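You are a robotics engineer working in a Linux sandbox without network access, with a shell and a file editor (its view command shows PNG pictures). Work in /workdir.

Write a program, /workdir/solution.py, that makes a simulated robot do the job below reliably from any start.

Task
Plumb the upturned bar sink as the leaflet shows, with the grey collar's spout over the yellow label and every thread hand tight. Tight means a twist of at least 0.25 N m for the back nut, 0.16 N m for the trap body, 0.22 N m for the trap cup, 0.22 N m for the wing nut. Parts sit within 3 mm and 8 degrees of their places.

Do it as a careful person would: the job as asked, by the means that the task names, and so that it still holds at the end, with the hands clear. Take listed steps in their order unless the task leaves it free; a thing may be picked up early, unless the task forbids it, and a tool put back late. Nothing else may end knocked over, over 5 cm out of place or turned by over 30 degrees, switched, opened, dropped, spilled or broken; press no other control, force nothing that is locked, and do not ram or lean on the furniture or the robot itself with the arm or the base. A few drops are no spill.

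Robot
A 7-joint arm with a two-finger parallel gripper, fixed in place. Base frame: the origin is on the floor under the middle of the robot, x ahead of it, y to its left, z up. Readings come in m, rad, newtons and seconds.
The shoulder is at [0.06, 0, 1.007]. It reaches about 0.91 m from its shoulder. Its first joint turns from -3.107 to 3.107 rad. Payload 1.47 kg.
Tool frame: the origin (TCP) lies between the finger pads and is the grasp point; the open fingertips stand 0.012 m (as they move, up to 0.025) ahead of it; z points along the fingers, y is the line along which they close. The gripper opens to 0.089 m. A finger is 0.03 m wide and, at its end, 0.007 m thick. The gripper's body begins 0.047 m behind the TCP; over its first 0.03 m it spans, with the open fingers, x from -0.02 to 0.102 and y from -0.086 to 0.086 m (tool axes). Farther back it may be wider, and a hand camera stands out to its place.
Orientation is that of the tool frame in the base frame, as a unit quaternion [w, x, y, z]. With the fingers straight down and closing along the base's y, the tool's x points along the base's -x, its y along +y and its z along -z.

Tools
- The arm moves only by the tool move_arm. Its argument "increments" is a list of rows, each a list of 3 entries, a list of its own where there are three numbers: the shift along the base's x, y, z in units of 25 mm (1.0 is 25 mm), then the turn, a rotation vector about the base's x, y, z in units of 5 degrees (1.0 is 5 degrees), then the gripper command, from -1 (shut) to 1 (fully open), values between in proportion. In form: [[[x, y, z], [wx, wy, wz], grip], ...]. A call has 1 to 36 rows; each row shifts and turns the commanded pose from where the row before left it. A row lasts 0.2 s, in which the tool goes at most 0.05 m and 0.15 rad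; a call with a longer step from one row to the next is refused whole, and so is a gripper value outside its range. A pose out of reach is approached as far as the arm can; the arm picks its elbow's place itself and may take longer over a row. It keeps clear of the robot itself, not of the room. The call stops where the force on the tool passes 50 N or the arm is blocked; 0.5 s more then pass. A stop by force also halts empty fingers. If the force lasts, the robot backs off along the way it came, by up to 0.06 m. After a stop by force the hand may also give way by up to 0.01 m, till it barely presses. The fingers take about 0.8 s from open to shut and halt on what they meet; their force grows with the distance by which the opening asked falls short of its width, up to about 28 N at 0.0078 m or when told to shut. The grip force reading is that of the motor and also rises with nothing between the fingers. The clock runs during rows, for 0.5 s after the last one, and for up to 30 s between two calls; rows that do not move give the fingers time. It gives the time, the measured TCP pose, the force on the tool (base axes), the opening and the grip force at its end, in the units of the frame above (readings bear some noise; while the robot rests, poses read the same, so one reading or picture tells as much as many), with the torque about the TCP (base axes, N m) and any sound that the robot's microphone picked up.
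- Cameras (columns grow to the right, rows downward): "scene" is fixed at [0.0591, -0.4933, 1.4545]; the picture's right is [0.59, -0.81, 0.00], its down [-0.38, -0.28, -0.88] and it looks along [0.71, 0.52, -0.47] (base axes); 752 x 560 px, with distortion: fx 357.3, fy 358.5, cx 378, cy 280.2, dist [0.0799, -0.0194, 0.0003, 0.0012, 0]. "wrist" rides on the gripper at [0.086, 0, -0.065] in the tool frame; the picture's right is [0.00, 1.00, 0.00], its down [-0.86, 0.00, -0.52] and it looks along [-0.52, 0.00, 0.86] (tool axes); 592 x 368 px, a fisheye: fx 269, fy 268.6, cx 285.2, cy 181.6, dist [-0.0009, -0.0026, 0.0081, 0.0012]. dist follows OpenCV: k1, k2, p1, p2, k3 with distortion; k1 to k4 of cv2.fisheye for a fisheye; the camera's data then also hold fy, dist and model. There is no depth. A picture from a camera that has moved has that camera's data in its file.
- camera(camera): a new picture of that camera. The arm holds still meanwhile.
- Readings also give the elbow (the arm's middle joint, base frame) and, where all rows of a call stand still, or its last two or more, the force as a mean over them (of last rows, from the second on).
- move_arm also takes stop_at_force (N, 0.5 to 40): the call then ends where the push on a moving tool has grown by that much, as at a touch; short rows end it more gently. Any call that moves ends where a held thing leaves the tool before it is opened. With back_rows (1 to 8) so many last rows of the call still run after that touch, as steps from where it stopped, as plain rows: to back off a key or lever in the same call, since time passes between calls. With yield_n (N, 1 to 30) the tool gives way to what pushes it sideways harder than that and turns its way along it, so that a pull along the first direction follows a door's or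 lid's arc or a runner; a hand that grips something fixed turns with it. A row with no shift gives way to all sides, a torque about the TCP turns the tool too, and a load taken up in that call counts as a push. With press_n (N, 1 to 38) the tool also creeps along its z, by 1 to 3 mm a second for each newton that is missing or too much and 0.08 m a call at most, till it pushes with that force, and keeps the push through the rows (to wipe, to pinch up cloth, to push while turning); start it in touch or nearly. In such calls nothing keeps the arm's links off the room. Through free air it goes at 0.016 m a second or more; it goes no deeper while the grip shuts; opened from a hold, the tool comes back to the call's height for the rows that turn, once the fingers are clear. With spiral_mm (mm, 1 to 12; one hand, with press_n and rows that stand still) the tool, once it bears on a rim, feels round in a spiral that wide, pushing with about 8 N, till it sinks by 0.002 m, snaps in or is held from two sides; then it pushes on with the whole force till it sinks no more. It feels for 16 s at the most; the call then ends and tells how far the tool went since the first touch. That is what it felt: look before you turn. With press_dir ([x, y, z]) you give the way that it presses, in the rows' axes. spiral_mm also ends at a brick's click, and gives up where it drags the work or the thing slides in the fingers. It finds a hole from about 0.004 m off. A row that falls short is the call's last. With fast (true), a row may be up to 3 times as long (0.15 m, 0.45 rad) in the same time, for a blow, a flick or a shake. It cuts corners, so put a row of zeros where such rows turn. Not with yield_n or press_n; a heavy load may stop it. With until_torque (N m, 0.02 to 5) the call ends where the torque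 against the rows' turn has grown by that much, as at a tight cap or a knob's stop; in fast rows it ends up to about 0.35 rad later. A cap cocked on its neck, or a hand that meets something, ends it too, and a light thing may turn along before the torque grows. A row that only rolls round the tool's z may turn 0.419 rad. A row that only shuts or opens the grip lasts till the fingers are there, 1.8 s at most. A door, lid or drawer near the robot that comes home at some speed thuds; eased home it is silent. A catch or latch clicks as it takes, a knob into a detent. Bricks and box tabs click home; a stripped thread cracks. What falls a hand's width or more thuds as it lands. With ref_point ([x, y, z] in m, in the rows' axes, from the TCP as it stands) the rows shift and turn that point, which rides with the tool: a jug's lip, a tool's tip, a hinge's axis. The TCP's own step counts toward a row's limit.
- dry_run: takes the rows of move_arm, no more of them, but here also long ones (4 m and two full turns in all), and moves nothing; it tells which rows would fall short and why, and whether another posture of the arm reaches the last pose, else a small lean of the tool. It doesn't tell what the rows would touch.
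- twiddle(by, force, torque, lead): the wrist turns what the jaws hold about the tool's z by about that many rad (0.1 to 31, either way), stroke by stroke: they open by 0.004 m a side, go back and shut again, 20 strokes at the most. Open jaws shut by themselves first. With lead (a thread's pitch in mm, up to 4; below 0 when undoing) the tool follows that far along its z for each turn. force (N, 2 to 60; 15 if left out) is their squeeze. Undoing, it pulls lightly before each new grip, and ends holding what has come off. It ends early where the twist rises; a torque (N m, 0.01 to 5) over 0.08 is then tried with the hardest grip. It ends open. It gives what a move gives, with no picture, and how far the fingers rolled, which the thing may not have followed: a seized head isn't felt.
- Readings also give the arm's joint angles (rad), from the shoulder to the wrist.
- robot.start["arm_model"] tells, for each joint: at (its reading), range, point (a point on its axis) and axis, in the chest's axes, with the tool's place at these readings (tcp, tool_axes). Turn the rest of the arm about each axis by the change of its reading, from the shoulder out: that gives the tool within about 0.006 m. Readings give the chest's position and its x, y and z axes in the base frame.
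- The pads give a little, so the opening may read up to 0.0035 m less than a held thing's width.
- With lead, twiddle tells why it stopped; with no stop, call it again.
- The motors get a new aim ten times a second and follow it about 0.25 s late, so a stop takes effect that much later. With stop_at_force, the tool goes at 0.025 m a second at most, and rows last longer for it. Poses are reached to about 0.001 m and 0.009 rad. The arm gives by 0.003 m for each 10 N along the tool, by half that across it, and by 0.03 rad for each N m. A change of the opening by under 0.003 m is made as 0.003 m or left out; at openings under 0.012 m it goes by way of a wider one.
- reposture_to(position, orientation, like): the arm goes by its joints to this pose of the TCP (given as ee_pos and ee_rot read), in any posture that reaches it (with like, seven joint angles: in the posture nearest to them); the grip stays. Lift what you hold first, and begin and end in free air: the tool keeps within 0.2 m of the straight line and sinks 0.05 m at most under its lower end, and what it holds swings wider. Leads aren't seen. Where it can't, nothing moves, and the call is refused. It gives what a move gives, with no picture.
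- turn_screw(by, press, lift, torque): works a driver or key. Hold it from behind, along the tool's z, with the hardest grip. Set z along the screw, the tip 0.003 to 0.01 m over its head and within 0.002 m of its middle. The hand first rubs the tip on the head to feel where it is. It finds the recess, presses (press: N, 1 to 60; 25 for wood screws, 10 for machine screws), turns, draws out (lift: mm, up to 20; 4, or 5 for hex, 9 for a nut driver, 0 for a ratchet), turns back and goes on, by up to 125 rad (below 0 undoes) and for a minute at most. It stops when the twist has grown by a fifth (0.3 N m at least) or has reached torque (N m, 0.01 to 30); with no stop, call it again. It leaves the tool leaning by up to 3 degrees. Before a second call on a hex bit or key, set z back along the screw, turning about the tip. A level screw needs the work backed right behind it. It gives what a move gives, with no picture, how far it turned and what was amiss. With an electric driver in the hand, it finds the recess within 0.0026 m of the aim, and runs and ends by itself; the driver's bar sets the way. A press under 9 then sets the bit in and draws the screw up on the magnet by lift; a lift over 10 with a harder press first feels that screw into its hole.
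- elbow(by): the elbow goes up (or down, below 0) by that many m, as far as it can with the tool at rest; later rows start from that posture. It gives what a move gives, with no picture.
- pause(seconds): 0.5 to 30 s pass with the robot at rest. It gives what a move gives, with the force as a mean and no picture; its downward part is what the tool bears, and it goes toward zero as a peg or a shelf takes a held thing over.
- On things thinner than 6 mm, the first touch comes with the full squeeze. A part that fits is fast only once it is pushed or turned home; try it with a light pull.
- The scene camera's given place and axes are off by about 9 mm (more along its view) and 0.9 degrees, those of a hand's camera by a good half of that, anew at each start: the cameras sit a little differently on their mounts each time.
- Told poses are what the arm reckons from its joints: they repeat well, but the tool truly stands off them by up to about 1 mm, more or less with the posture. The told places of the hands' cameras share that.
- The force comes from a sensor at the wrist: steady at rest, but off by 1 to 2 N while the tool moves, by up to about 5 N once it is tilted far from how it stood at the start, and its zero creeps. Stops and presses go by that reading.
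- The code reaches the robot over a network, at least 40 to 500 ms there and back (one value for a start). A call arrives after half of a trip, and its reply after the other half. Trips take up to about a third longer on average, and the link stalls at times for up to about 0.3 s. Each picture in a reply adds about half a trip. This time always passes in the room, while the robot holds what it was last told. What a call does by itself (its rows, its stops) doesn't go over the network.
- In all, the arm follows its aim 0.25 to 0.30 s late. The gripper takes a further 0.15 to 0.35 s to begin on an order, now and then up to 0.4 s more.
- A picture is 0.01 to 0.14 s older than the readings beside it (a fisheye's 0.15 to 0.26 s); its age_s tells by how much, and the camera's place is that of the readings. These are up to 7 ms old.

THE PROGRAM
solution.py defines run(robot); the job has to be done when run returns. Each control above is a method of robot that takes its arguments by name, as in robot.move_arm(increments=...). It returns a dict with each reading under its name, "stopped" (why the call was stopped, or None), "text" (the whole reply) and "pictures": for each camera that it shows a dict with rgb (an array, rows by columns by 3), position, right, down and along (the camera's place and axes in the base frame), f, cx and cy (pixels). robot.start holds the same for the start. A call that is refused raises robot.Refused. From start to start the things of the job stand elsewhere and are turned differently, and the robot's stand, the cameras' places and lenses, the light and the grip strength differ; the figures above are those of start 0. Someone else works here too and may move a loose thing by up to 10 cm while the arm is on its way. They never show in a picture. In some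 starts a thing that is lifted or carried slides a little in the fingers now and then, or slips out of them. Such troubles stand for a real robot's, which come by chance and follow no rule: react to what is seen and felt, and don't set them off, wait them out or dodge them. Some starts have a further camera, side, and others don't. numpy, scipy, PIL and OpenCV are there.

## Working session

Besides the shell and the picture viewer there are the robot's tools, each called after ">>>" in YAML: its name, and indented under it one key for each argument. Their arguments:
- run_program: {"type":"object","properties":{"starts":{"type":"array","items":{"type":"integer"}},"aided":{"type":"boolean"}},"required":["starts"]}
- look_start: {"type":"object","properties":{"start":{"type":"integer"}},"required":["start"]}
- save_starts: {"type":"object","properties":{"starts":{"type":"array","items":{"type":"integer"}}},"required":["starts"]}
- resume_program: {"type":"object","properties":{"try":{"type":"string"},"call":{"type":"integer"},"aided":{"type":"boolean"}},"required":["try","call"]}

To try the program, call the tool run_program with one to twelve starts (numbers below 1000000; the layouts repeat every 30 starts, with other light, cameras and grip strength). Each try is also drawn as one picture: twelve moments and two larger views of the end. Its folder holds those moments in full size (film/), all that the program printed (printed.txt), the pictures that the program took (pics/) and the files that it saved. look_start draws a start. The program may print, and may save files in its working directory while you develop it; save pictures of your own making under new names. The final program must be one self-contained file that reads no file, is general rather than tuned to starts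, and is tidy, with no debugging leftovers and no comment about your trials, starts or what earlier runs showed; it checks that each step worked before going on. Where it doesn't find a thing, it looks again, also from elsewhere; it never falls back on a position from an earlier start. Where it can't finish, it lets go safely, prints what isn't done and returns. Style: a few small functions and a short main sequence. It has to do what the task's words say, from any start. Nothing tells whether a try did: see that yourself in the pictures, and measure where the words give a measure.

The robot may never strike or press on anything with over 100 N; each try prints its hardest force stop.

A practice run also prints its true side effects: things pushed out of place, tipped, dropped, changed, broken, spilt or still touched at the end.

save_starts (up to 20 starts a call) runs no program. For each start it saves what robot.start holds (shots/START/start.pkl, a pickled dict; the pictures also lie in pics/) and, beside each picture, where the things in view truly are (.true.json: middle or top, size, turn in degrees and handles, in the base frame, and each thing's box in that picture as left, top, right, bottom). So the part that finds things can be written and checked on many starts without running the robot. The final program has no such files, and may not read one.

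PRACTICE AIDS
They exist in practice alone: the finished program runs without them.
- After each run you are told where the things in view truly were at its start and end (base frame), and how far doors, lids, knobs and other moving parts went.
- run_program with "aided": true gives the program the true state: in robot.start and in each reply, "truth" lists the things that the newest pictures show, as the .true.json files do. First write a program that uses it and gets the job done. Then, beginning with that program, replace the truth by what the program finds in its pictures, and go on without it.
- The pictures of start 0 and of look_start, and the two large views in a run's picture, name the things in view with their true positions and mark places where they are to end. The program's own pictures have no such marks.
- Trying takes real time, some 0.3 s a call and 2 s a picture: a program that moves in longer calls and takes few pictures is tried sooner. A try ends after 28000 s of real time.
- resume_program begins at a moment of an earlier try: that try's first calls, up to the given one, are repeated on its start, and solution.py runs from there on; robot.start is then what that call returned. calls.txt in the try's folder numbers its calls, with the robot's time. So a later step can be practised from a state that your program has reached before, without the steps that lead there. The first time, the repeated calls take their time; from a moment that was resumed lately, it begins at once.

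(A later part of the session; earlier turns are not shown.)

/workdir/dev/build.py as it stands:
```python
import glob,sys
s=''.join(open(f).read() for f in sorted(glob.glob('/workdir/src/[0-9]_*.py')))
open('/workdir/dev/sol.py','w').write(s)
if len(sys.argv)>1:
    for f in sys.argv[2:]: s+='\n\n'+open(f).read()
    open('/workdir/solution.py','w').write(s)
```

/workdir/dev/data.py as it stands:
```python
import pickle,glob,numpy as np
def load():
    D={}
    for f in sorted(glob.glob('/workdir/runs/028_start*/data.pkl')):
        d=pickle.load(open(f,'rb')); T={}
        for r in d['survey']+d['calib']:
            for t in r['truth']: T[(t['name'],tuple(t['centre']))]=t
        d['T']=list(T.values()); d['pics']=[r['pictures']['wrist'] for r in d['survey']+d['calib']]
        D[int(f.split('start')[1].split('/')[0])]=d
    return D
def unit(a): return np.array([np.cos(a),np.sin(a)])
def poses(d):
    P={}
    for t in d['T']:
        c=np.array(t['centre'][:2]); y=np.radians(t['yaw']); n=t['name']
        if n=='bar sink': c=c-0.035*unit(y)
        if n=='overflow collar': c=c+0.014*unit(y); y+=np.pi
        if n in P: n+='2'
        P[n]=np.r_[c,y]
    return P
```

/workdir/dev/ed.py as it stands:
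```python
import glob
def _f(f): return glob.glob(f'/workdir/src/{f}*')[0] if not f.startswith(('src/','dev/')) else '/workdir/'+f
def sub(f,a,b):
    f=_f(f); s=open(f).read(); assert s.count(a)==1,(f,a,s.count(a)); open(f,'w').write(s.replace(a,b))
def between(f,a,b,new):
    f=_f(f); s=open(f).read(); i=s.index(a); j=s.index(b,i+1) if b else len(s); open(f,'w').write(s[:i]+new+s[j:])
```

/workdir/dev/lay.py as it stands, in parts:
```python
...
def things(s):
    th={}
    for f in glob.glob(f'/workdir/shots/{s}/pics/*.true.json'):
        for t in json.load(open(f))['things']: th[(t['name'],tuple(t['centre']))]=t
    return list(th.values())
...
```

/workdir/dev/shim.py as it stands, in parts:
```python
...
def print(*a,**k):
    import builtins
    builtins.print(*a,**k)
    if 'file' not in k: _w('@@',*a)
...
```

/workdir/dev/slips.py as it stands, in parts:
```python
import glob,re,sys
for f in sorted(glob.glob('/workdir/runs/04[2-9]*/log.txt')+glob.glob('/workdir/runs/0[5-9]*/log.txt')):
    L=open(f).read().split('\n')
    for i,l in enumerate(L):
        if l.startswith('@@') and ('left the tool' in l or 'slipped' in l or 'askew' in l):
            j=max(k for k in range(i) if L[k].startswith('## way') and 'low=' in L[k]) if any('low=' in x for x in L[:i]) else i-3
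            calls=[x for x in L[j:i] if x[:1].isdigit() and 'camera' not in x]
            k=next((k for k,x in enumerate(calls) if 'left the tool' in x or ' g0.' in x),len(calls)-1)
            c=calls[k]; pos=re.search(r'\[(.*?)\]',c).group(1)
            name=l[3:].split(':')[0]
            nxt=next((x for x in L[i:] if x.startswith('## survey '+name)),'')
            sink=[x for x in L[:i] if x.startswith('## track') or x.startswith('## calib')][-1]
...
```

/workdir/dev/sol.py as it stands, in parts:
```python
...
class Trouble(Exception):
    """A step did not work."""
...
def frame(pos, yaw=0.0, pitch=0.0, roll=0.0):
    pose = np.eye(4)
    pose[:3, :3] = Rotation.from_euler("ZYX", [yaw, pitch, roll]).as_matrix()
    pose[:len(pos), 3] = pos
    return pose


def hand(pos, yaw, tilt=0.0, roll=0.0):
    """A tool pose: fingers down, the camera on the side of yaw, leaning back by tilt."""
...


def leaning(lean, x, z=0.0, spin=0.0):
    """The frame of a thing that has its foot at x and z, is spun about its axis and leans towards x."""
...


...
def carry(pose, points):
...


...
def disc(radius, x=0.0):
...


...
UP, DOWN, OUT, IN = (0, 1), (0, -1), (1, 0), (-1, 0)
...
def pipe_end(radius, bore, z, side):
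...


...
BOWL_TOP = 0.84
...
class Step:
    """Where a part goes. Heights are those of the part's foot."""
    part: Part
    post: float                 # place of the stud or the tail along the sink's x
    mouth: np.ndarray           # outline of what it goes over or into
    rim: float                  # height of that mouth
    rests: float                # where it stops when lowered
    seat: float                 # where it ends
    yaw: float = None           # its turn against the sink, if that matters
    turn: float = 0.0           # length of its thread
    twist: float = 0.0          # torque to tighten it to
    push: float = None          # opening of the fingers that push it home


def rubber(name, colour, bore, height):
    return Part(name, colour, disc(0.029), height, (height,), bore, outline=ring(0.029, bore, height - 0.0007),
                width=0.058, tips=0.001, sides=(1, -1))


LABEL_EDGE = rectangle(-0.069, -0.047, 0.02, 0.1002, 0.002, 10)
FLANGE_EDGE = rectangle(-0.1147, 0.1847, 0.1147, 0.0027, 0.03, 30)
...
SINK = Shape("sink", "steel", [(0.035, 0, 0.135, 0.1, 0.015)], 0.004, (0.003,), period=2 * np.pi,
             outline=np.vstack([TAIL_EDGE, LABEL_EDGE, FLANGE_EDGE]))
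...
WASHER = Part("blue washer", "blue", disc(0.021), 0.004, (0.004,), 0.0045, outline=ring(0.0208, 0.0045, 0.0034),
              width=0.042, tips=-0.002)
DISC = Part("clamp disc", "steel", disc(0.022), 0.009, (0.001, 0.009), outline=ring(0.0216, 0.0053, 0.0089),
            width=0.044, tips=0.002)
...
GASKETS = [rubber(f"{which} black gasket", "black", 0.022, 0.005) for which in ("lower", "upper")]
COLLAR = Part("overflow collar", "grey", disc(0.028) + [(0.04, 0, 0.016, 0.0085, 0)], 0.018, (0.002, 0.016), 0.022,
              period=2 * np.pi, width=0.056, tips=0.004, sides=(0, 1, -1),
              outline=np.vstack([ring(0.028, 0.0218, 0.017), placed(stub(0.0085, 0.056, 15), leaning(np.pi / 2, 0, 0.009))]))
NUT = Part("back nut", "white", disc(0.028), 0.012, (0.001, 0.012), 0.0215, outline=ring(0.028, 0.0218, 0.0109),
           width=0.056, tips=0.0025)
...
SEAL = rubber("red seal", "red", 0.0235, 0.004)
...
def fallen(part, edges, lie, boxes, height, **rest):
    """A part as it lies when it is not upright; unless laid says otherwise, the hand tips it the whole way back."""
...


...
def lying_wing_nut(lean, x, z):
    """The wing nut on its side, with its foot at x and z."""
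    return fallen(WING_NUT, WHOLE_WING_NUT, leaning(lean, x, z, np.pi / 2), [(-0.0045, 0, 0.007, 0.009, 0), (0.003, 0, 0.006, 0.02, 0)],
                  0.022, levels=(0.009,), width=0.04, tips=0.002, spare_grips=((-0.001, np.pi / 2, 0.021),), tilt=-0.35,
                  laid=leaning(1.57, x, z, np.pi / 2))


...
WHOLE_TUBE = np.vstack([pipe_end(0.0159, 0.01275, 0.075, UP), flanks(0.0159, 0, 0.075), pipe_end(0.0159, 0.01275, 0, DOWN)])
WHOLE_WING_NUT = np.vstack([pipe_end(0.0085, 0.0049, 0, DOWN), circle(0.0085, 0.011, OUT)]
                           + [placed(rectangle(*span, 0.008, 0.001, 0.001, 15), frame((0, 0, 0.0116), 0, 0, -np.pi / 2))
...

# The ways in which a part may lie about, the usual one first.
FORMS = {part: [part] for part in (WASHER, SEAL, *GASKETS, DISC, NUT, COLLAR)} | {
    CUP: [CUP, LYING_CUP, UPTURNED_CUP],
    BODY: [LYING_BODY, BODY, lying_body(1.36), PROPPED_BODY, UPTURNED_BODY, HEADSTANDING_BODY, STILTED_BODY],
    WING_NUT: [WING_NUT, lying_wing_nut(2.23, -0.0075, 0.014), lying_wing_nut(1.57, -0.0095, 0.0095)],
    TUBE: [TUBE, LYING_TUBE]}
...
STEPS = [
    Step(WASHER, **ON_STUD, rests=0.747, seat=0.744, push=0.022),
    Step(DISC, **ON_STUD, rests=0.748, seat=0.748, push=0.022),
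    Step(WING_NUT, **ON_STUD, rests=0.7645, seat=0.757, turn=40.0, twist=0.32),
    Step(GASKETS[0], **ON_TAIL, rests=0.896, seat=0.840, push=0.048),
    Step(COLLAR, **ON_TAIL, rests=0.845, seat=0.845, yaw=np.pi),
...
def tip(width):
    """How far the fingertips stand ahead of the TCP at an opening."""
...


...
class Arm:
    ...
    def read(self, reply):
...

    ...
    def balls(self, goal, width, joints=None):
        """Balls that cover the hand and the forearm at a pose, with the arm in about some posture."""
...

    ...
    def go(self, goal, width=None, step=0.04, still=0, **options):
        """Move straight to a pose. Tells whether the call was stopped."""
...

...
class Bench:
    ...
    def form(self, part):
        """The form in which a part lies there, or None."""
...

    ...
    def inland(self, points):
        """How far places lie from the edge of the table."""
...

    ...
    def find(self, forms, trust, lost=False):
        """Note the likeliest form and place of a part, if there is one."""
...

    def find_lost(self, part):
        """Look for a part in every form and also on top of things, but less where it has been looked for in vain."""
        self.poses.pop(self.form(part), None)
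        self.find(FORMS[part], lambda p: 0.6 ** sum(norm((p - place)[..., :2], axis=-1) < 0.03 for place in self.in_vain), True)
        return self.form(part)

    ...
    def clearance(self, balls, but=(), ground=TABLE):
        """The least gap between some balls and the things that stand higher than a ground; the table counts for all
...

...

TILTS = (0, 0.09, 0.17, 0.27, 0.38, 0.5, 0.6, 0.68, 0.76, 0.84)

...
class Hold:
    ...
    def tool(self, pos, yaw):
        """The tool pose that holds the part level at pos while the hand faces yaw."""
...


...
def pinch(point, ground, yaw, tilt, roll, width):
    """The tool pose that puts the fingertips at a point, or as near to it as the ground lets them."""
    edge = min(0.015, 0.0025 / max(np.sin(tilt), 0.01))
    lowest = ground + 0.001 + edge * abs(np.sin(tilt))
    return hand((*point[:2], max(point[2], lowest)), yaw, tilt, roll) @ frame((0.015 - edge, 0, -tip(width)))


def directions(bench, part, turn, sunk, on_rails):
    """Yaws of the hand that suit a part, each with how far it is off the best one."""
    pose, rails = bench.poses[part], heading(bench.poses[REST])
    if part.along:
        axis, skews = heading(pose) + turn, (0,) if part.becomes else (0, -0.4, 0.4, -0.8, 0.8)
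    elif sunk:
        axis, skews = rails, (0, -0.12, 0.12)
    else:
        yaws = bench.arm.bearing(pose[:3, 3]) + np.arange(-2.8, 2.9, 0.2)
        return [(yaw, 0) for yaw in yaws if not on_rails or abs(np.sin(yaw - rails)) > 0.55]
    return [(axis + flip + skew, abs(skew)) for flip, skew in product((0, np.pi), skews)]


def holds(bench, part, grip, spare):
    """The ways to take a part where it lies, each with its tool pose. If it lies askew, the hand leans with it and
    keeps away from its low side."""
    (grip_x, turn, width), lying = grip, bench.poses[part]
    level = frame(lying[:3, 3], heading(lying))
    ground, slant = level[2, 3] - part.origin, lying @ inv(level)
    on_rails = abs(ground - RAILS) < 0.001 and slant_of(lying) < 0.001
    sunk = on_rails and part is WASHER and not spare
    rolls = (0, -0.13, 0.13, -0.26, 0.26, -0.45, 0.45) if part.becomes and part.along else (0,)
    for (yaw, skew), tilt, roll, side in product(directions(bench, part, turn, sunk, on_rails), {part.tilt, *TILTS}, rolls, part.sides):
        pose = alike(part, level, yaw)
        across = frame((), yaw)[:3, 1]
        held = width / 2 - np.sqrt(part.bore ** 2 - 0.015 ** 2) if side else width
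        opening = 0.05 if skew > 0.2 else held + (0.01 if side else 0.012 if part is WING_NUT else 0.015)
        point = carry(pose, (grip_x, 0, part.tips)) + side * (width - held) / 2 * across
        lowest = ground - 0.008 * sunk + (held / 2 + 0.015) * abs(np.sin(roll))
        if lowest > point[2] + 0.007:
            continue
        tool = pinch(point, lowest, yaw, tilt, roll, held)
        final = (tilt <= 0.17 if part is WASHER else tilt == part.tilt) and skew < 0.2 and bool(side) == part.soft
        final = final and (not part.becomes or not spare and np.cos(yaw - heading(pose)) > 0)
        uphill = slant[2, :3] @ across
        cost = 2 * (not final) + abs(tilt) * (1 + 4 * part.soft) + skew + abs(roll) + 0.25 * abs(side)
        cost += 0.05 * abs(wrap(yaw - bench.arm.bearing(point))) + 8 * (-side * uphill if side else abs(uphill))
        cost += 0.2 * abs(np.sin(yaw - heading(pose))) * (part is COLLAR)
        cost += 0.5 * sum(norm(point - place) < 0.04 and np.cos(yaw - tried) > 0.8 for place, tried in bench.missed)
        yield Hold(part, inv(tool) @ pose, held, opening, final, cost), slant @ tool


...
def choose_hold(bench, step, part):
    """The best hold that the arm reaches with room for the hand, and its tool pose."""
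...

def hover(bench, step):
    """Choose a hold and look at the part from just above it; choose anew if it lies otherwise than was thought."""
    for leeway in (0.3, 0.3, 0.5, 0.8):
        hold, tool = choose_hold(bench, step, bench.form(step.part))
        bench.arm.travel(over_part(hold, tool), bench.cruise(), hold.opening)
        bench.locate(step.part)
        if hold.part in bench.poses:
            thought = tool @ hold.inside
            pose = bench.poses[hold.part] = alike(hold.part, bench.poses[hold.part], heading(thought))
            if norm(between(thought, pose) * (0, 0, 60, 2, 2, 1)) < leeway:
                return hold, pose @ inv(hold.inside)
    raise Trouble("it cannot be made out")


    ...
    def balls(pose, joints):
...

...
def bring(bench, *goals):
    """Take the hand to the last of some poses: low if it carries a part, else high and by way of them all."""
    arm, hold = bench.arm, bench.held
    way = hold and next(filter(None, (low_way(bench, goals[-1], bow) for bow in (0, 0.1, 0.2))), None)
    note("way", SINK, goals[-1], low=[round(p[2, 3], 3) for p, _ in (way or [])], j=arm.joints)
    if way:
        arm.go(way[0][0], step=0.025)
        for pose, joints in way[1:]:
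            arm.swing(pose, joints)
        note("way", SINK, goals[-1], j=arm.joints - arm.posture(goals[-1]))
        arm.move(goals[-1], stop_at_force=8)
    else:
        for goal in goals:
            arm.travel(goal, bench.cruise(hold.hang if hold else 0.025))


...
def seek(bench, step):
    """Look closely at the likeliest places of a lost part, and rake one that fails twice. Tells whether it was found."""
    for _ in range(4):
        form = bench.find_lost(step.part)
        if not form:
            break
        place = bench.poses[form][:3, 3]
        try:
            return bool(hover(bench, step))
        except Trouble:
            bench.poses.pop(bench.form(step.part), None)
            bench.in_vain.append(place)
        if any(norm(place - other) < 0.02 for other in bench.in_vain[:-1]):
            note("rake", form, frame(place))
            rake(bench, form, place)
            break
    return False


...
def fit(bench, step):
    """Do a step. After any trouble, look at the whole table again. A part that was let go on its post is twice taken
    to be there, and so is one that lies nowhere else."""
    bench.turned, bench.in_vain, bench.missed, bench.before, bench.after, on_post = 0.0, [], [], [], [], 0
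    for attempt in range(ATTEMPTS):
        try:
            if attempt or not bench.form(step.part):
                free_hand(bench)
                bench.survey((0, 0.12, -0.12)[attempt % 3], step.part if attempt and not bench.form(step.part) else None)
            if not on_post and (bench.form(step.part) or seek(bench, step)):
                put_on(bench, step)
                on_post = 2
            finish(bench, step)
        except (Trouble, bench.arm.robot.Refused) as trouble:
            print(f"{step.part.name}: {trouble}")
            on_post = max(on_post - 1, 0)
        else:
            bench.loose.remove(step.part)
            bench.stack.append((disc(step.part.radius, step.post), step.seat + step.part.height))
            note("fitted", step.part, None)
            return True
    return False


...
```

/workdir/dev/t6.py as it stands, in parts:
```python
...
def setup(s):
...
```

View /tmp/b.png

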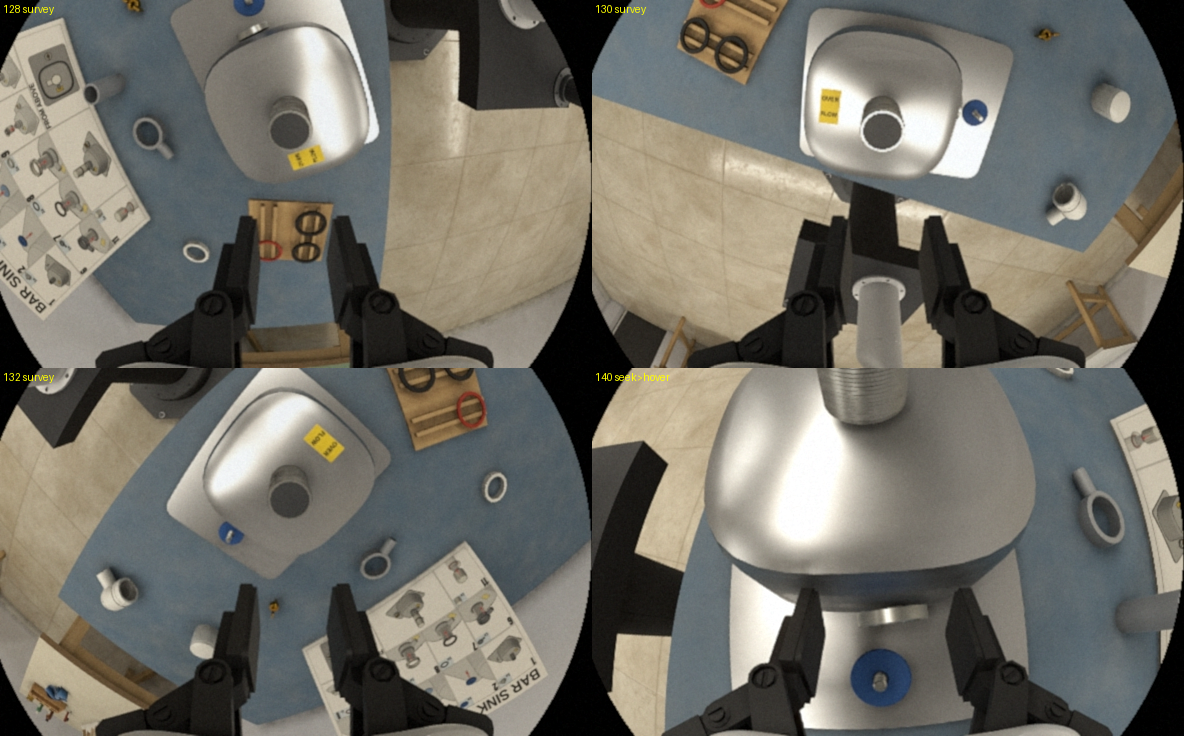

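```bash
cd /workdir; python3 dev/slips.py | awk -F'|' '{n=split($1,a," "); name=a[2]" "a[3]" "a[4]; m=split($4,b," "); t=b[m]; if (t>90) t=180-t; k=(t<8)?"flat":(t<35)?"8-35":(t<70)?"35-70":"70-90"; if ($4 ~ /tilt/) c[name" "k]++} END{for(i in c) print i, c[i]}' | sort; python3 dev/slips.py | grep -v "trap\|wing\|tube" | awk '{t=$NF; if (t>35 && t<145) print}'; cat dev/drops.py dev/drops4.py; cat dev/t19.py dev/t32.py
```

```text
back nut  flat 3
blue washer  flat 1
clamp disc  70-90 1
clamp disc  flat 5
lower black gasket flat 2
overflow collar  flat 8
red seal  70-90 1
red seal  8-35 1
red seal  flat 7
trap body  70-90 1
trap body  flat 1
trap cup  flat 2
upper black gasket 8-35 1
upper black gasket flat 5
wing nut  flat 1
042_start228 red seal | line_up>sight_post 1 of 4 0.5463, 0.264, 1.0084 | tail 0.5599 0.1951  | score=0.0 form=0 at [ 0.819 -0.467  0.74 ] yaw 0.0 ERR [ 3499. -1199.   713.] -170.0 tilt 90
051_start316 clamp disc | line_up>sight_post 4 of 5 0.5136, 0.0187, 0.8877 | tail 0.4855 0.1607  | score=0.29 form=0 at [ 0.435 -0.308  0.74 ] yaw 0.0 ERR [ -81.  -370.   -20.5] 164.0 tilt 90

_pick2=pick_up; _dropped=set(); _rng=np.random.default_rng()
_ODDS={'blue washer':.6,'clamp disc':.2,'wing nut':.7,'lower black gasket':.5,'upper black gasket':.3,'overflow collar':.2,'back nut':.2,'trap body':.5,'red seal':.5,'dip tube':.7,'trap cup':.7}
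def pick_up(bench,step):
    _pick2(bench,step); name=step.part.name
    if name not in _dropped:
        _dropped.add(name)
        if _rng.random()<_ODDS[name]:
            arm=bench.arm; h=_rng.uniform(0.03,0.1); d=_rng.uniform(-0.015,0.015,2)
            arm.go(raised(arm.aim,0.02)); arm.go(frame(d)@raised(arm.aim,h-0.02)); w=arm.width; arm.grip(bench.held.opening+0.004); arm.go(raised(arm.aim,0.03)); arm.grip(w)
            raise Trouble(f'INJECTED DROP {h:.2f}')

_line_up=line_up; _dropped=[]; _rng=np.random.default_rng()
del STEPS[3:]
ATTEMPTS=12
def line_up(bench,step):
    hold=bench.held; arm=bench.arm
    if _dropped.count(hold.part.name)<{'blue washer':1,'clamp disc':3,'wing nut':2}[hold.part.name]:
        _dropped.append(hold.part.name)
        for _ in range(200):
            p=carry(bench.poses[SINK],(_rng.uniform(0.11,0.185),_rng.uniform(-0.11,0.11),_rng.uniform(0.05,0.11)))
            tool=hold.tool(p,heading(bench.poses[SINK])+_rng.uniform(-1,1))
            if arm.reaches(tool) and bench.clearance(np.vstack([arm.balls(tool,hold.opening+0.004),hold.corners(tool)]))>0.004:
                bring(bench,tool)
                w=arm.width; arm.grip(hold.opening+0.004); arm.go(raised(arm.aim,0.04)); arm.grip(w)
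                raise Trouble(f'INJECTED DROP at {np.round(carry(inv(bench.poses[SINK]),p),3)}')
    return _line_up(bench,step)
# low carries on all layouts, from truth
from t6 import *
for s in map(int,sys.argv[1:]):
    b=setup(s); t=time.time(); o=[]; arm=b.arm
    for st in STEPS:
        for _ in range(3):
            p=b.form(st.part)
            if p is None: break
            try: h,tool=choose_hold(b,st,p)
            except Trouble: o.append('FAIL'); break
            del b.poses[p]; b.held=h; arm.aim=arm.pose=tool; arm.joints=arm.posture(tool); done=h.final and p is st.part
            if done:
                g=raised(approach(b,st,h),st.rim-st.rests+0.045); g=g if st.post else g@frame((-0.05,0,0))
            else:
                if h.part.becomes and h.final: h.part,h.inside,h.final=h.part.becomes,h.inside@h.part.laid,False
                g0=parking(b,h)[0]; g=raised(g0,0.045); q=g0@h.inside; 
            w=next(filter(None,(low_way(b,g,bow) for bow in (0,0.1,0.2))),None)
            if w:
                J=[x[1] for x in w]; w=[x[0] for x in w]
                z=np.array([x[2,3] for x in w])-tool[2,3]; pts=np.array([tool[:3,3]]+[x[:3,3] for x in w]); L=np.cumsum(norm(np.diff(pts,axis=0),axis=1))
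                room=1
                for ja,jb in zip(J,J[1:]):
                    for f in np.linspace(0,1,7):
                        j=ja+f*(jb-ja); P=arm.chain(j)[0]; C=h.corners(P); room=min(room,b.clearance(np.vstack([arm.balls(P,h.width,j),C])),C[:,2].min()-TABLE)
                dj=abs(np.diff(J,axis=0)).max(); bad=(f'!room{room*1000:.0f}' if room<0.012 else '')+(f'!dj{dj:.1f}' if dj>0.7 else '')+('!end' if abs(J[-1]-arm.posture(w[-1])).max()>0.1 else '')
                o.append(f"{p.name.split()[-1][:3]}{'' if done else '*'}:{len(w)-1},{100*z.max():.0f}{bad}")
            else: o.append(f"{p.name.split()[-1][:3]}{'' if done else '*'}:HIGH")
            if done: break
            b.poses[h.part]=frame((*q[:2,3],TABLE+h.part.origin),heading(q))
        b.stack.append(([(st.post,0,0,0,st.part.radius)],st.seat+st.part.height)); b.top=max(b.top,st.rests+st.part.height)
    print(s,*o,round(time.time()-t),flush=True)
# every fallen form: hold and parking, offline
from t6 import *
rng=np.random.default_rng(0)
for s in map(int,sys.argv[1:]):
  for st in STEPS:
    for form in FORMS[st.part]:
        if not form.becomes: continue
        b=setup(s); arm=b.arm
        for e in STEPS[:STEPS.index(st)]:
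            b.poses.pop(b.form(e.part),None); b.stack.append(([(e.post,0,0,0,e.part.radius)],e.seat+e.part.height)); b.top=max(b.top,e.rests+e.part.height)
        b.poses.pop(b.form(st.part),None); P=b.open_places(); o=[]
        for k in range(4):
            p=P[rng.integers(len(P))]; b.poses[form]=frame(p+(0,0,form.origin),rng.uniform(-3,3))
            try: h,tool=choose_hold(b,st,form)
            except Trouble: o.append('NOHOLD'); continue
            del b.poses[form]; b.held=h; arm.aim=arm.pose=tool; arm.joints=arm.posture(tool); fin=h.final
            if h.final: h.part,h.inside,h.final=h.part.becomes,h.inside@h.part.laid,False
            try: g=parking(b,h)[0]; o.append(f"{'F' if fin else 's'}{1000*b.clearance(np.vstack([arm.balls(g,h.opening),h.corners(g)])):.0f}/t{np.degrees(np.arccos(-g[2,2])):.0f}")
            except Trouble:
                g=h.tool(p,arm.bearing(p)+1.3); o.append(f"NOPLACE t{np.degrees(np.arccos(-g[2,2])):.0f} r{arm.reaches(g)} {1000*b.clearance(np.vstack([arm.balls(g,h.opening,arm.joints if arm.posture(g) is None else None),h.corners(g)])):.1f}")
        print(s,form.name,FORMS[st.part].index(form),*o,flush=True)
```

```bash
cd /workdir; python3 - <<'EOF'
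import glob,re,collections
c=collections.Counter()
for f in sorted(glob.glob('runs/0[345]*/log.txt')):
    L=open(f).read().split('\n')
    for i,l in enumerate(L):
        if l.startswith('@@') and 'INJECTED' in l:
            name=l[3:].split(':')[0]
            nxt=next((x for x in L[i:] if x.startswith('## survey '+name) and 'tilt' in x),'')
            if not nxt: continue
            t=float(nxt.split()[-1]); t=min(t,180-t)
            k='flat' if t<8 else '8-35' if t<35 else '35-70' if t<70 else '70-90'
            c[name,k]+=1
            if t>35 and name.split()[0] not in('trap','dip','wing'): print(f.split('/')[1],l[3:60],nxt[nxt.find('ERR'):])
for k in sorted(c): print(k,c[k])
EOF
cat dev/t6.py | head -40; cat dev/off.py; cat dev/drops2.py
```

```text
045_start250 blue washer: INJECTED DROP 1/5 at [0.435 0.354 0.878] ERR [0. 1. 1.] 87.0 tilt 47
045_start252 clamp disc: INJECTED DROP 4/4 at [0.477 0.086 0.966] ERR [ 89.2 202.8 -17.5] -178.0 tilt 111
047_start266 clamp disc: INJECTED DROP at [ 0.112 -0.074  0.125] ERR [ -95.  -201.   -21.5] 172.0 tilt 90
048_start271 clamp disc: INJECTED DROP at [-0.071 -0.039  0.125] ERR [-0.   5.   4.5] -86.0 tilt 143
('back nut', 'flat') 9
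('blue washer', '35-70') 1
('blue washer', '8-35') 4
('blue washer', 'flat') 21
('clamp disc', '35-70') 2
('clamp disc', '70-90') 1
('clamp disc', '8-35') 8
('clamp disc', 'flat') 34
('dip tube', '70-90') 3
('dip tube', 'flat') 8
('lower black gasket', '8-35') 2
('lower black gasket', 'flat') 5
('overflow collar', '8-35') 2
('overflow collar', 'flat') 11
('red seal', '8-35') 1
('trap body', '70-90') 8
('trap body', '8-35') 2
('trap body', 'flat') 2
('trap cup', '70-90') 3
('trap cup', 'flat') 4
('upper black gasket', '8-35') 3
('upper black gasket', 'flat') 2
('wing nut', '35-70') 1
('wing nut', '70-90') 4
('wing nut', 'flat') 25
# offline planner check on all layouts, from truth
import sys,pickle,time
from lay import things
from sol import *
import sol
sol.note=lambda *a,**k:None
from data import load,poses as dposes
LEAF={s%30:dposes(d)['waste leaflet'] for s,d in load().items()}
def u2(a): return np.array([np.cos(a),np.sin(a)])
class R:
    def __init__(s,st): s.start=st
def setup(s):
    st=pickle.load(open(f'/workdir/shots/{s}/start.pkl','rb')); b=Bench(Arm(R(st))); g=0
    for t in things(s):
        c=np.array(t['centre'][:2]); y=np.radians(t['yaw']); n=t['name']
        if n=='bar sink': b.poses[SINK]=frame((*(c-0.035*u2(y)),TABLE),y)
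        elif n=='overflow collar': b.poses[COLLAR]=frame((*(c+0.014*u2(y)),TABLE),y+np.pi)
        elif n=='trap body': b.poses[LYING_BODY]=frame((*(c-0.016*u2(y)-0.008*u2(y+np.pi/2)),TABLE+0.028),y+np.pi/2)
        elif n=='black gasket': b.poses[GASKETS[g]]=frame((*c,RAILS)); g+=1; rails=y
        elif n!='seal rest':
            p=next(p for p in FORMS if p.name==n); b.poses[p]=frame((*c,RAILS if p in(WASHER,SEAL) else TABLE),y*bool(p.period))
    b.poses[REST]=frame((*np.mean([b.poses[p][:2,3] for p in (SEAL,GASKETS[0],GASKETS[1])]+[b.poses[SEAL][:2,3]+0.076*u2(rails)],0),TABLE),rails)
    if s in LEAF: q=LEAF[s]; b.poses[LEAFLET]=frame((*(q[:2]-0.085*u2(q[2]+np.pi/2)),TABLE),q[2])
    else: b.poses[LEAFLET]=frame((0.95,0.2,TABLE),-np.pi/2)
    T=pickle.load(open('/workdir/dev/tables.pkl','rb'))
    if s in T: b.bare,b.poses[LEAFLET]=T[s]
    else: b.bare=T[3][0]
    return b
if __name__=='__main__':
  print({k:np.round(v,2).tolist() for k,v in LEAF.items()})
  for s in map(int,sys.argv[1:]):
    b=setup(s); t=time.time(); o=[]
    for st in STEPS:
        p=b.form(st.part)
        if p is None: o.append('-'); continue
        try:
            h,tool=choose_hold(b,st,p)
            room=b.clearance(b.arm.balls(tool,h.opening),(p,REST))
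            o.append(f"{p.name.split()[-1][:4]}{'' if h.final else '*'}{'W' if h.width<0.014 else ''}/{np.degrees(np.arccos(min(1,-tool[2,2]))):.0f}/{room*1000:.0f}")
            if h.final and p is st.part:
# offline access to the pictures of a run
import sys,glob,json,pickle,os
sys.path.insert(0,'/workdir/dev')
from sol import *
import sol
from PIL import Image,ImageDraw
sol.note=lambda *a,**k:None
def pic(f):
    d=json.load(open(f[:-3]+'json')); d['rgb']=np.array(Image.open(f).convert('RGB')); return d
def pics(run): return [f for f in sorted(glob.glob(f'/workdir/runs/{run}/pics/*_wrist.png'),key=lambda f:int(os.path.basename(f).split('_')[0])) if '/000_' not in f]
def project(view,points):
    seen,l=carry(inv(view.pose),points),view.picture
    r=np.hypot(seen[...,0],seen[...,1])+1e-9; a=np.arctan2(r,seen[...,2]); s=a*np.polyval([*l['dist'][::-1],1.0],a**2)/r
    return np.c_[l['f']*s*seen[...,0]+l['cx'],l['fy']*s*seen[...,1]+l['cy']]
def draw(view,outs,crop=None,k=3,text='',size=200):
    px=[project(view,view.pose[:3,3]+view.rays(o[view.facing(o)])[0]) for o in outs]
    if crop is None:
        c=(px[0].min(0)+px[0].max(0))/2; crop=(int(c[0]-size/2),int(c[1]-size/2),int(c[0]+size/2),int(c[1]+size/2))
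    m=Image.fromarray(view.picture['rgb']).crop(crop); m=m.resize((int(m.width*k),int(m.height*k)),Image.BICUBIC); d=ImageDraw.Draw(m)
    for p,c in zip(px,('red','lime','cyan','yellow')):
        for x,y in (p+0.5-crop[:2])*k: d.ellipse((x-1,y-1,x+1,y+1),fill=c)
    d.text((3,3),text,fill='yellow'); return m
def save(ims,cols,out='/tmp/a.png'):
    w=max(m.width for m in ims);h=max(m.height for m in ims)
    W=Image.new('RGB',(w*cols,h*((len(ims)+cols-1)//cols)))
    for i,m in enumerate(ims): W.paste(m,(w*(i%cols),h*(i//cols)))
    W.save(out)
def meta(run):
    M=pickle.load(open(f'/workdir/runs/{run}/meta.pkl','rb')); F=pics(run)[-len(M):] if len(pics(run))>=len(M) else None
    assert F, (run,len(M),len(pics(run)))
    for m,f in zip(M,F): m['file']=f
    return M
def view(m): return View(pic(m['file']),m['mount'].copy())
def origin(t):
    c=np.array(t['centre'],float); y=np.radians(t['yaw']); u=np.array([np.cos(y),np.sin(y),0]); v=np.array([-u[1],u[0],0])
    if t['name']=='bar sink': return frame(c-0.035*u-(0,0,0.078),y)
    if t['name']=='overflow collar': return frame(c+0.014*u-(0,0,0.009),y+np.pi)
    if t['name']=='trap body': return frame(c-0.016*u-0.037*v+(0,0,0.003),y+np.pi/2) if t['tilt']>45 else frame(c-0.016*v-(0,0,0.037),y+np.pi)
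    return frame(c-(0,0,t['size'][2]/2),y)
def true(m,name,near=None):
    c=[t for t in m['truth'] if t['name'] in name]
    if not c: return None,None
    t=min(c,key=lambda t:norm(np.array(t['centre'])-near) if near is not None else 0); return origin(t),t
def part_of(held):
    name,lying,_=held
    return LYING_BODY if lying else BODY if name=='trap body' else next(p for p in SEARCH_ORDER if p.name==name)

_bring=bring; _dropped=set(); _rng=np.random.default_rng()
_ODDS={'blue washer':.25,'clamp disc':.3,'wing nut':.4,'lower black gasket':.35,'upper black gasket':.35,'overflow collar':.4,'back nut':.4,'trap body':.35,'red seal':.4,'dip tube':.4,'trap cup':.4}
def bring(bench,*goals):
    hold=bench.held; arm=bench.arm
    if hold and hold.part.name not in _dropped and _rng.random()<_ODDS[hold.part.name]:
        _dropped.add(hold.part.name)
        way=next(filter(None,(low_way(bench,goals[-1],bow) for bow in (0,0.1,0.2))),None)
        if way:
            k=_rng.integers(1,len(way)); arm.go(way[0][0],step=0.025)
            for pose,joints in way[1:k+1]: arm.swing(pose,joints)
            w=arm.width; arm.grip(hold.opening+0.004); arm.go(raised(arm.aim,0.02)); arm.grip(w)
            raise Trouble(f'INJECTED DROP {k}/{len(way)-1} at {np.round(arm.aim[:3,3],3)}')
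    _bring(bench,*goals)
```

```bash
cd /workdir/dev; cat > p.py <<'EOF'
from ed import *
sub('1_','''0.022, levels=(0.009,), width=0.04, tips=0.002, spare_grips=((-0.001, np.pi / 2, 0.021),), tilt=-0.35,
                  laid=leaning(1.57, x, z, np.pi / 2))''','''0.022, levels=(0.009,), width=0.04, tips=0.002, grip_x=0.007, spare_grips=((-0.001, np.pi / 2, 0.021),),
                  tilt=-0.35, laid=leaning(1.57, x, z, np.pi / 2))''')
sub('1_','''WHOLE_WING_NUT = ''','''WHOLE_DISC = np.vstack([pipe_end(0.0216, 0.0053, 0.009, UP), pipe_end(0.0216, 0.0053, 0, DOWN)])
WHOLE_WING_NUT = ''')
sub('1_','''
# The ways in which''','''STANDING_DISC = fallen(DISC, WHOLE_DISC, leaning(np.pi / 2, -0.0045), [(0, 0, 0.0045, 0.022, 0)], 0.022, levels=(0, 0.01),
                       period=np.pi, origin=0.022, tips=-0.012, spare_grips=((-0.018, 0, 0.044),), laid=leaning(0.85, -0.014, -0.012))

# The ways in which''')
sub('1_','''(WASHER, SEAL, *GASKETS, DISC, NUT, COLLAR)} | {
''','''(WASHER, SEAL, *GASKETS, NUT, COLLAR)} | {
    DISC: [DISC, STANDING_DISC],
''')
sub('5_','TILTS = (0, 0.09,','TILTS = (-0.35, -0.17, 0, 0.09,')
between('5_','    edge = min(0.015','def directions','''    slope = abs(np.sin(tilt))
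    edge = min(0.015, 0.0025 / max(slope, 0.01))        # from the point to the fingertips' low corner
    z = max(point[2], ground + 0.001 + edge * slope)
    return hand((*point[:2], z), yaw, tilt, roll) @ frame((np.sign(tilt) * (0.015 - edge), 0, -tip(width)))


''')
sub('5_','(tilt <= 0.17 if part is WASHER','(0 <= tilt <= 0.17 if part is WASHER')
sub('5_','+ skew + abs(roll) + 0.25 * abs(side)','+ 0.5 * (tilt < 0) + skew + abs(roll) + 0.25 * abs(side)')
sub('5_','''        arm.go(way[0][0], step=0.025)
''','''        if arm.go(way[0][0], step=0.025):
            raise Trouble(f"the lift was stopped ({arm.stopped})")
''')
sub('5_','''            return bool(hover(bench, step))
''','''            hover(bench, step)
            return bool(choose_hold(bench, step, bench.form(step.part)))
''')
sub('4_','''        self.find(FORMS[part], lambda p: 0.6 ** sum(norm((p - place)[..., :2], axis=-1) < 0.03 for place in self.in_vain), True)
''','''        self.find(FORMS[part], self.promise, True)
''')
sub('4_','''    def find_lost(self, part):
        """Look for a part in every form and also on top of things, but less where it has been looked for in vain."""
''','''    def promise(self, points):
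        """How likely places are to hold a lost part: less at the table's edge and where it has been looked for in vain."""
        looks = sum(norm((points - place)[..., :2], axis=-1) < 0.03 for place in self.in_vain)
        return 0.6 ** looks * np.clip(0.5 + 25 * self.inland(points), 0.5, 1)

    def find_lost(self, part):
        """Look for a part in every form and also on top of things."""
''')
sub('6_','bench.stack.append((disc(step.part.radius, step.post), step.seat + step.part.height))','bench.stack.append((step.plan, step.seat + step.part.height))')
sub('1_','''    push: float = None          # opening of the fingers that push it home
''','''    push: float = None          # opening of the fingers that push it home

    @property
    def plan(self):
        """The room that the fitted part takes in the sink's frame; one with a spout is turned half round."""
        if self.yaw is None:
            return disc(self.part.radius, self.post)
        return [(-x, -y, half_x, half_y, rounding + 0.004) for x, y, half_x, half_y, rounding in self.part.boxes]
''')
EOF
python3 p.py; cd ..; python3 dev/build.py; cd dev; sed -i 's/(\[(st.post,0,0,0,st.part.radius)\]/(st.plan/' t19.py; sed -i 's/(\[(e.post,0,0,0,e.part.radius)\]/(e.plan/' t32.py
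grep -h "bring mov" ../runs/05*/log.txt ../runs/04[2-4]*/log.txt | grep STOP | sed 's/.*STOP//' | cut -c1-70 | sed 's/row [0-9]*//' | sort | uniq -c
(python3 t19.py $(seq 0 14) > /tmp/m1.txt &  python3 t19.py $(seq 15 29) > /tmp/m2.txt; wait); cat /tmp/m1.txt /tmp/m2.txt | sed 's/ [0-9]*$//' > /tmp/m.txt; diff <(sort -n /tmp/n.txt) <(sort -n /tmp/m.txt)
```

```text
     10  stopped in : the held thing left the tool; the commanded pose is
```

```bash
cd /workdir/dev; cat > t35.py <<'EOF'
# rings on the bowl top and flange: is there a hold?
from t6 import *
for s in map(int,sys.argv[1:]):
  for st in (STEPS[5],STEPS[8]):
    b=setup(s); arm=b.arm
    for e in STEPS[:STEPS.index(st)]:
        b.poses.pop(b.form(e.part),None); b.stack.append((e.plan,e.seat+e.part.height)); b.top=max(b.top,e.rests+e.part.height)
    o=[]
    for a in np.arange(0,6.2,np.pi/6):
        p=carry(b.poses[SINK],(0.057*np.cos(a),0.057*np.sin(a),0.1)); b.poses[st.part]=frame(p)
        try: h,tool=choose_hold(b,st,st.part)
        except Trouble: o.append('NO'); continue
        o.append(f"{np.degrees(np.arcsin(tool[2,0])):.0f}/{1000*b.clearance(arm.balls(tool,h.opening),(st.part,),BOWL_TOP):.0f}")
    print(s,st.part.name[:5],*o,flush=True)
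EOF
(python3 t35.py 17 7 11 & python3 t35.py 6 8 2; wait)
```

```text
6 upper 0/9 0/10 0/10 0/10 0/10 0/10 0/-5 0/10 0/9 0/10 -0/9 0/10
17 upper -0/10 -0/10 0/10 0/10 0/10 0/10 0/-5 0/10 0/10 0/9 0/10 0/10
6 red s 10/4 -10/9 39/3 NO 44/3 -10/8 15/-5 10/2 10/4 10/3 10/4 10/2
17 red s 10/2 -10/10 39/3 NO 44/2 -10/7 15/-4 10/4 10/2 10/4 10/3 -10/10
8 upper 0/10 0/10 0/10 0/10 0/10 0/10 0/-5 0/10 0/10 0/10 0/10 0/10
7 upper 0/10 0/10 -0/10 0/9 0/10 0/9 0/-5 0/10 0/10 0/10 0/10 0/9
7 red s 10/3 -10/10 44/3 NO 44/3 -10/8 15/-5 10/3 10/3 10/4 10/3 10/3
8 red s 10/3 -10/10 39/4 NO 39/3 -10/8 15/-4 -10/10 10/3 10/4 10/3 10/3
11 upper 0/10 -0/9 0/10 0/10 0/10 0/10 -0/-5 0/9 0/10 0/10 0/10 0/10
2 upper -0/9 0/10 0/10 0/10 0/10 0/10 0/-5 0/10 0/10 0/10 0/10 0/10
2 red s 10/4 -10/9 39/3 NO 44/2 -10/8 15/-4 10/4 10/3 10/3 10/4 10/2
11 red s 10/4 -10/9 39/3 NO 10/-6 -10/9 15/-4 10/3 10/3 10/4 10/3 10/2
```

```bash
cd /workdir; python3 dev/build.py x dev/shim.py; cd dev; timeout 400 python3 t32.py 3 | head -20
```

```text
3 clamp disc 1 F38/t49 F29/t49 F25/t49 F30/t49
3 wing nut 1 F11/t70 F7/t71 F11/t70 F11/t70
3 wing nut 2 F9/t71 F13/t70 F13/t70 F13/t70
3 trap body 0 F31/t90 F31/t90 F29/t90 F31/t90
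3 trap body 2 F31/t90 F29/t90 F21/t90 F21/t90
3 trap body 3 F22/t39 F22/t39 F72/t39 F72/t39
3 trap body 4 F27/t66 F27/t66 F46/t66 F46/t66
3 trap body 5 F26/t74 F26/t74 F26/t74 F26/t74
3 trap body 6 F30/t90 F31/t90 F30/t90 F21/t90
3 dip tube 1 F25/t90 F25/t90 F25/t90 F25/t90
3 trap cup 1 F28/t79 F31/t79 F31/t79 F28/t79
3 trap cup 2 F24/t74 F24/t74 F24/t74 F24/t74
```

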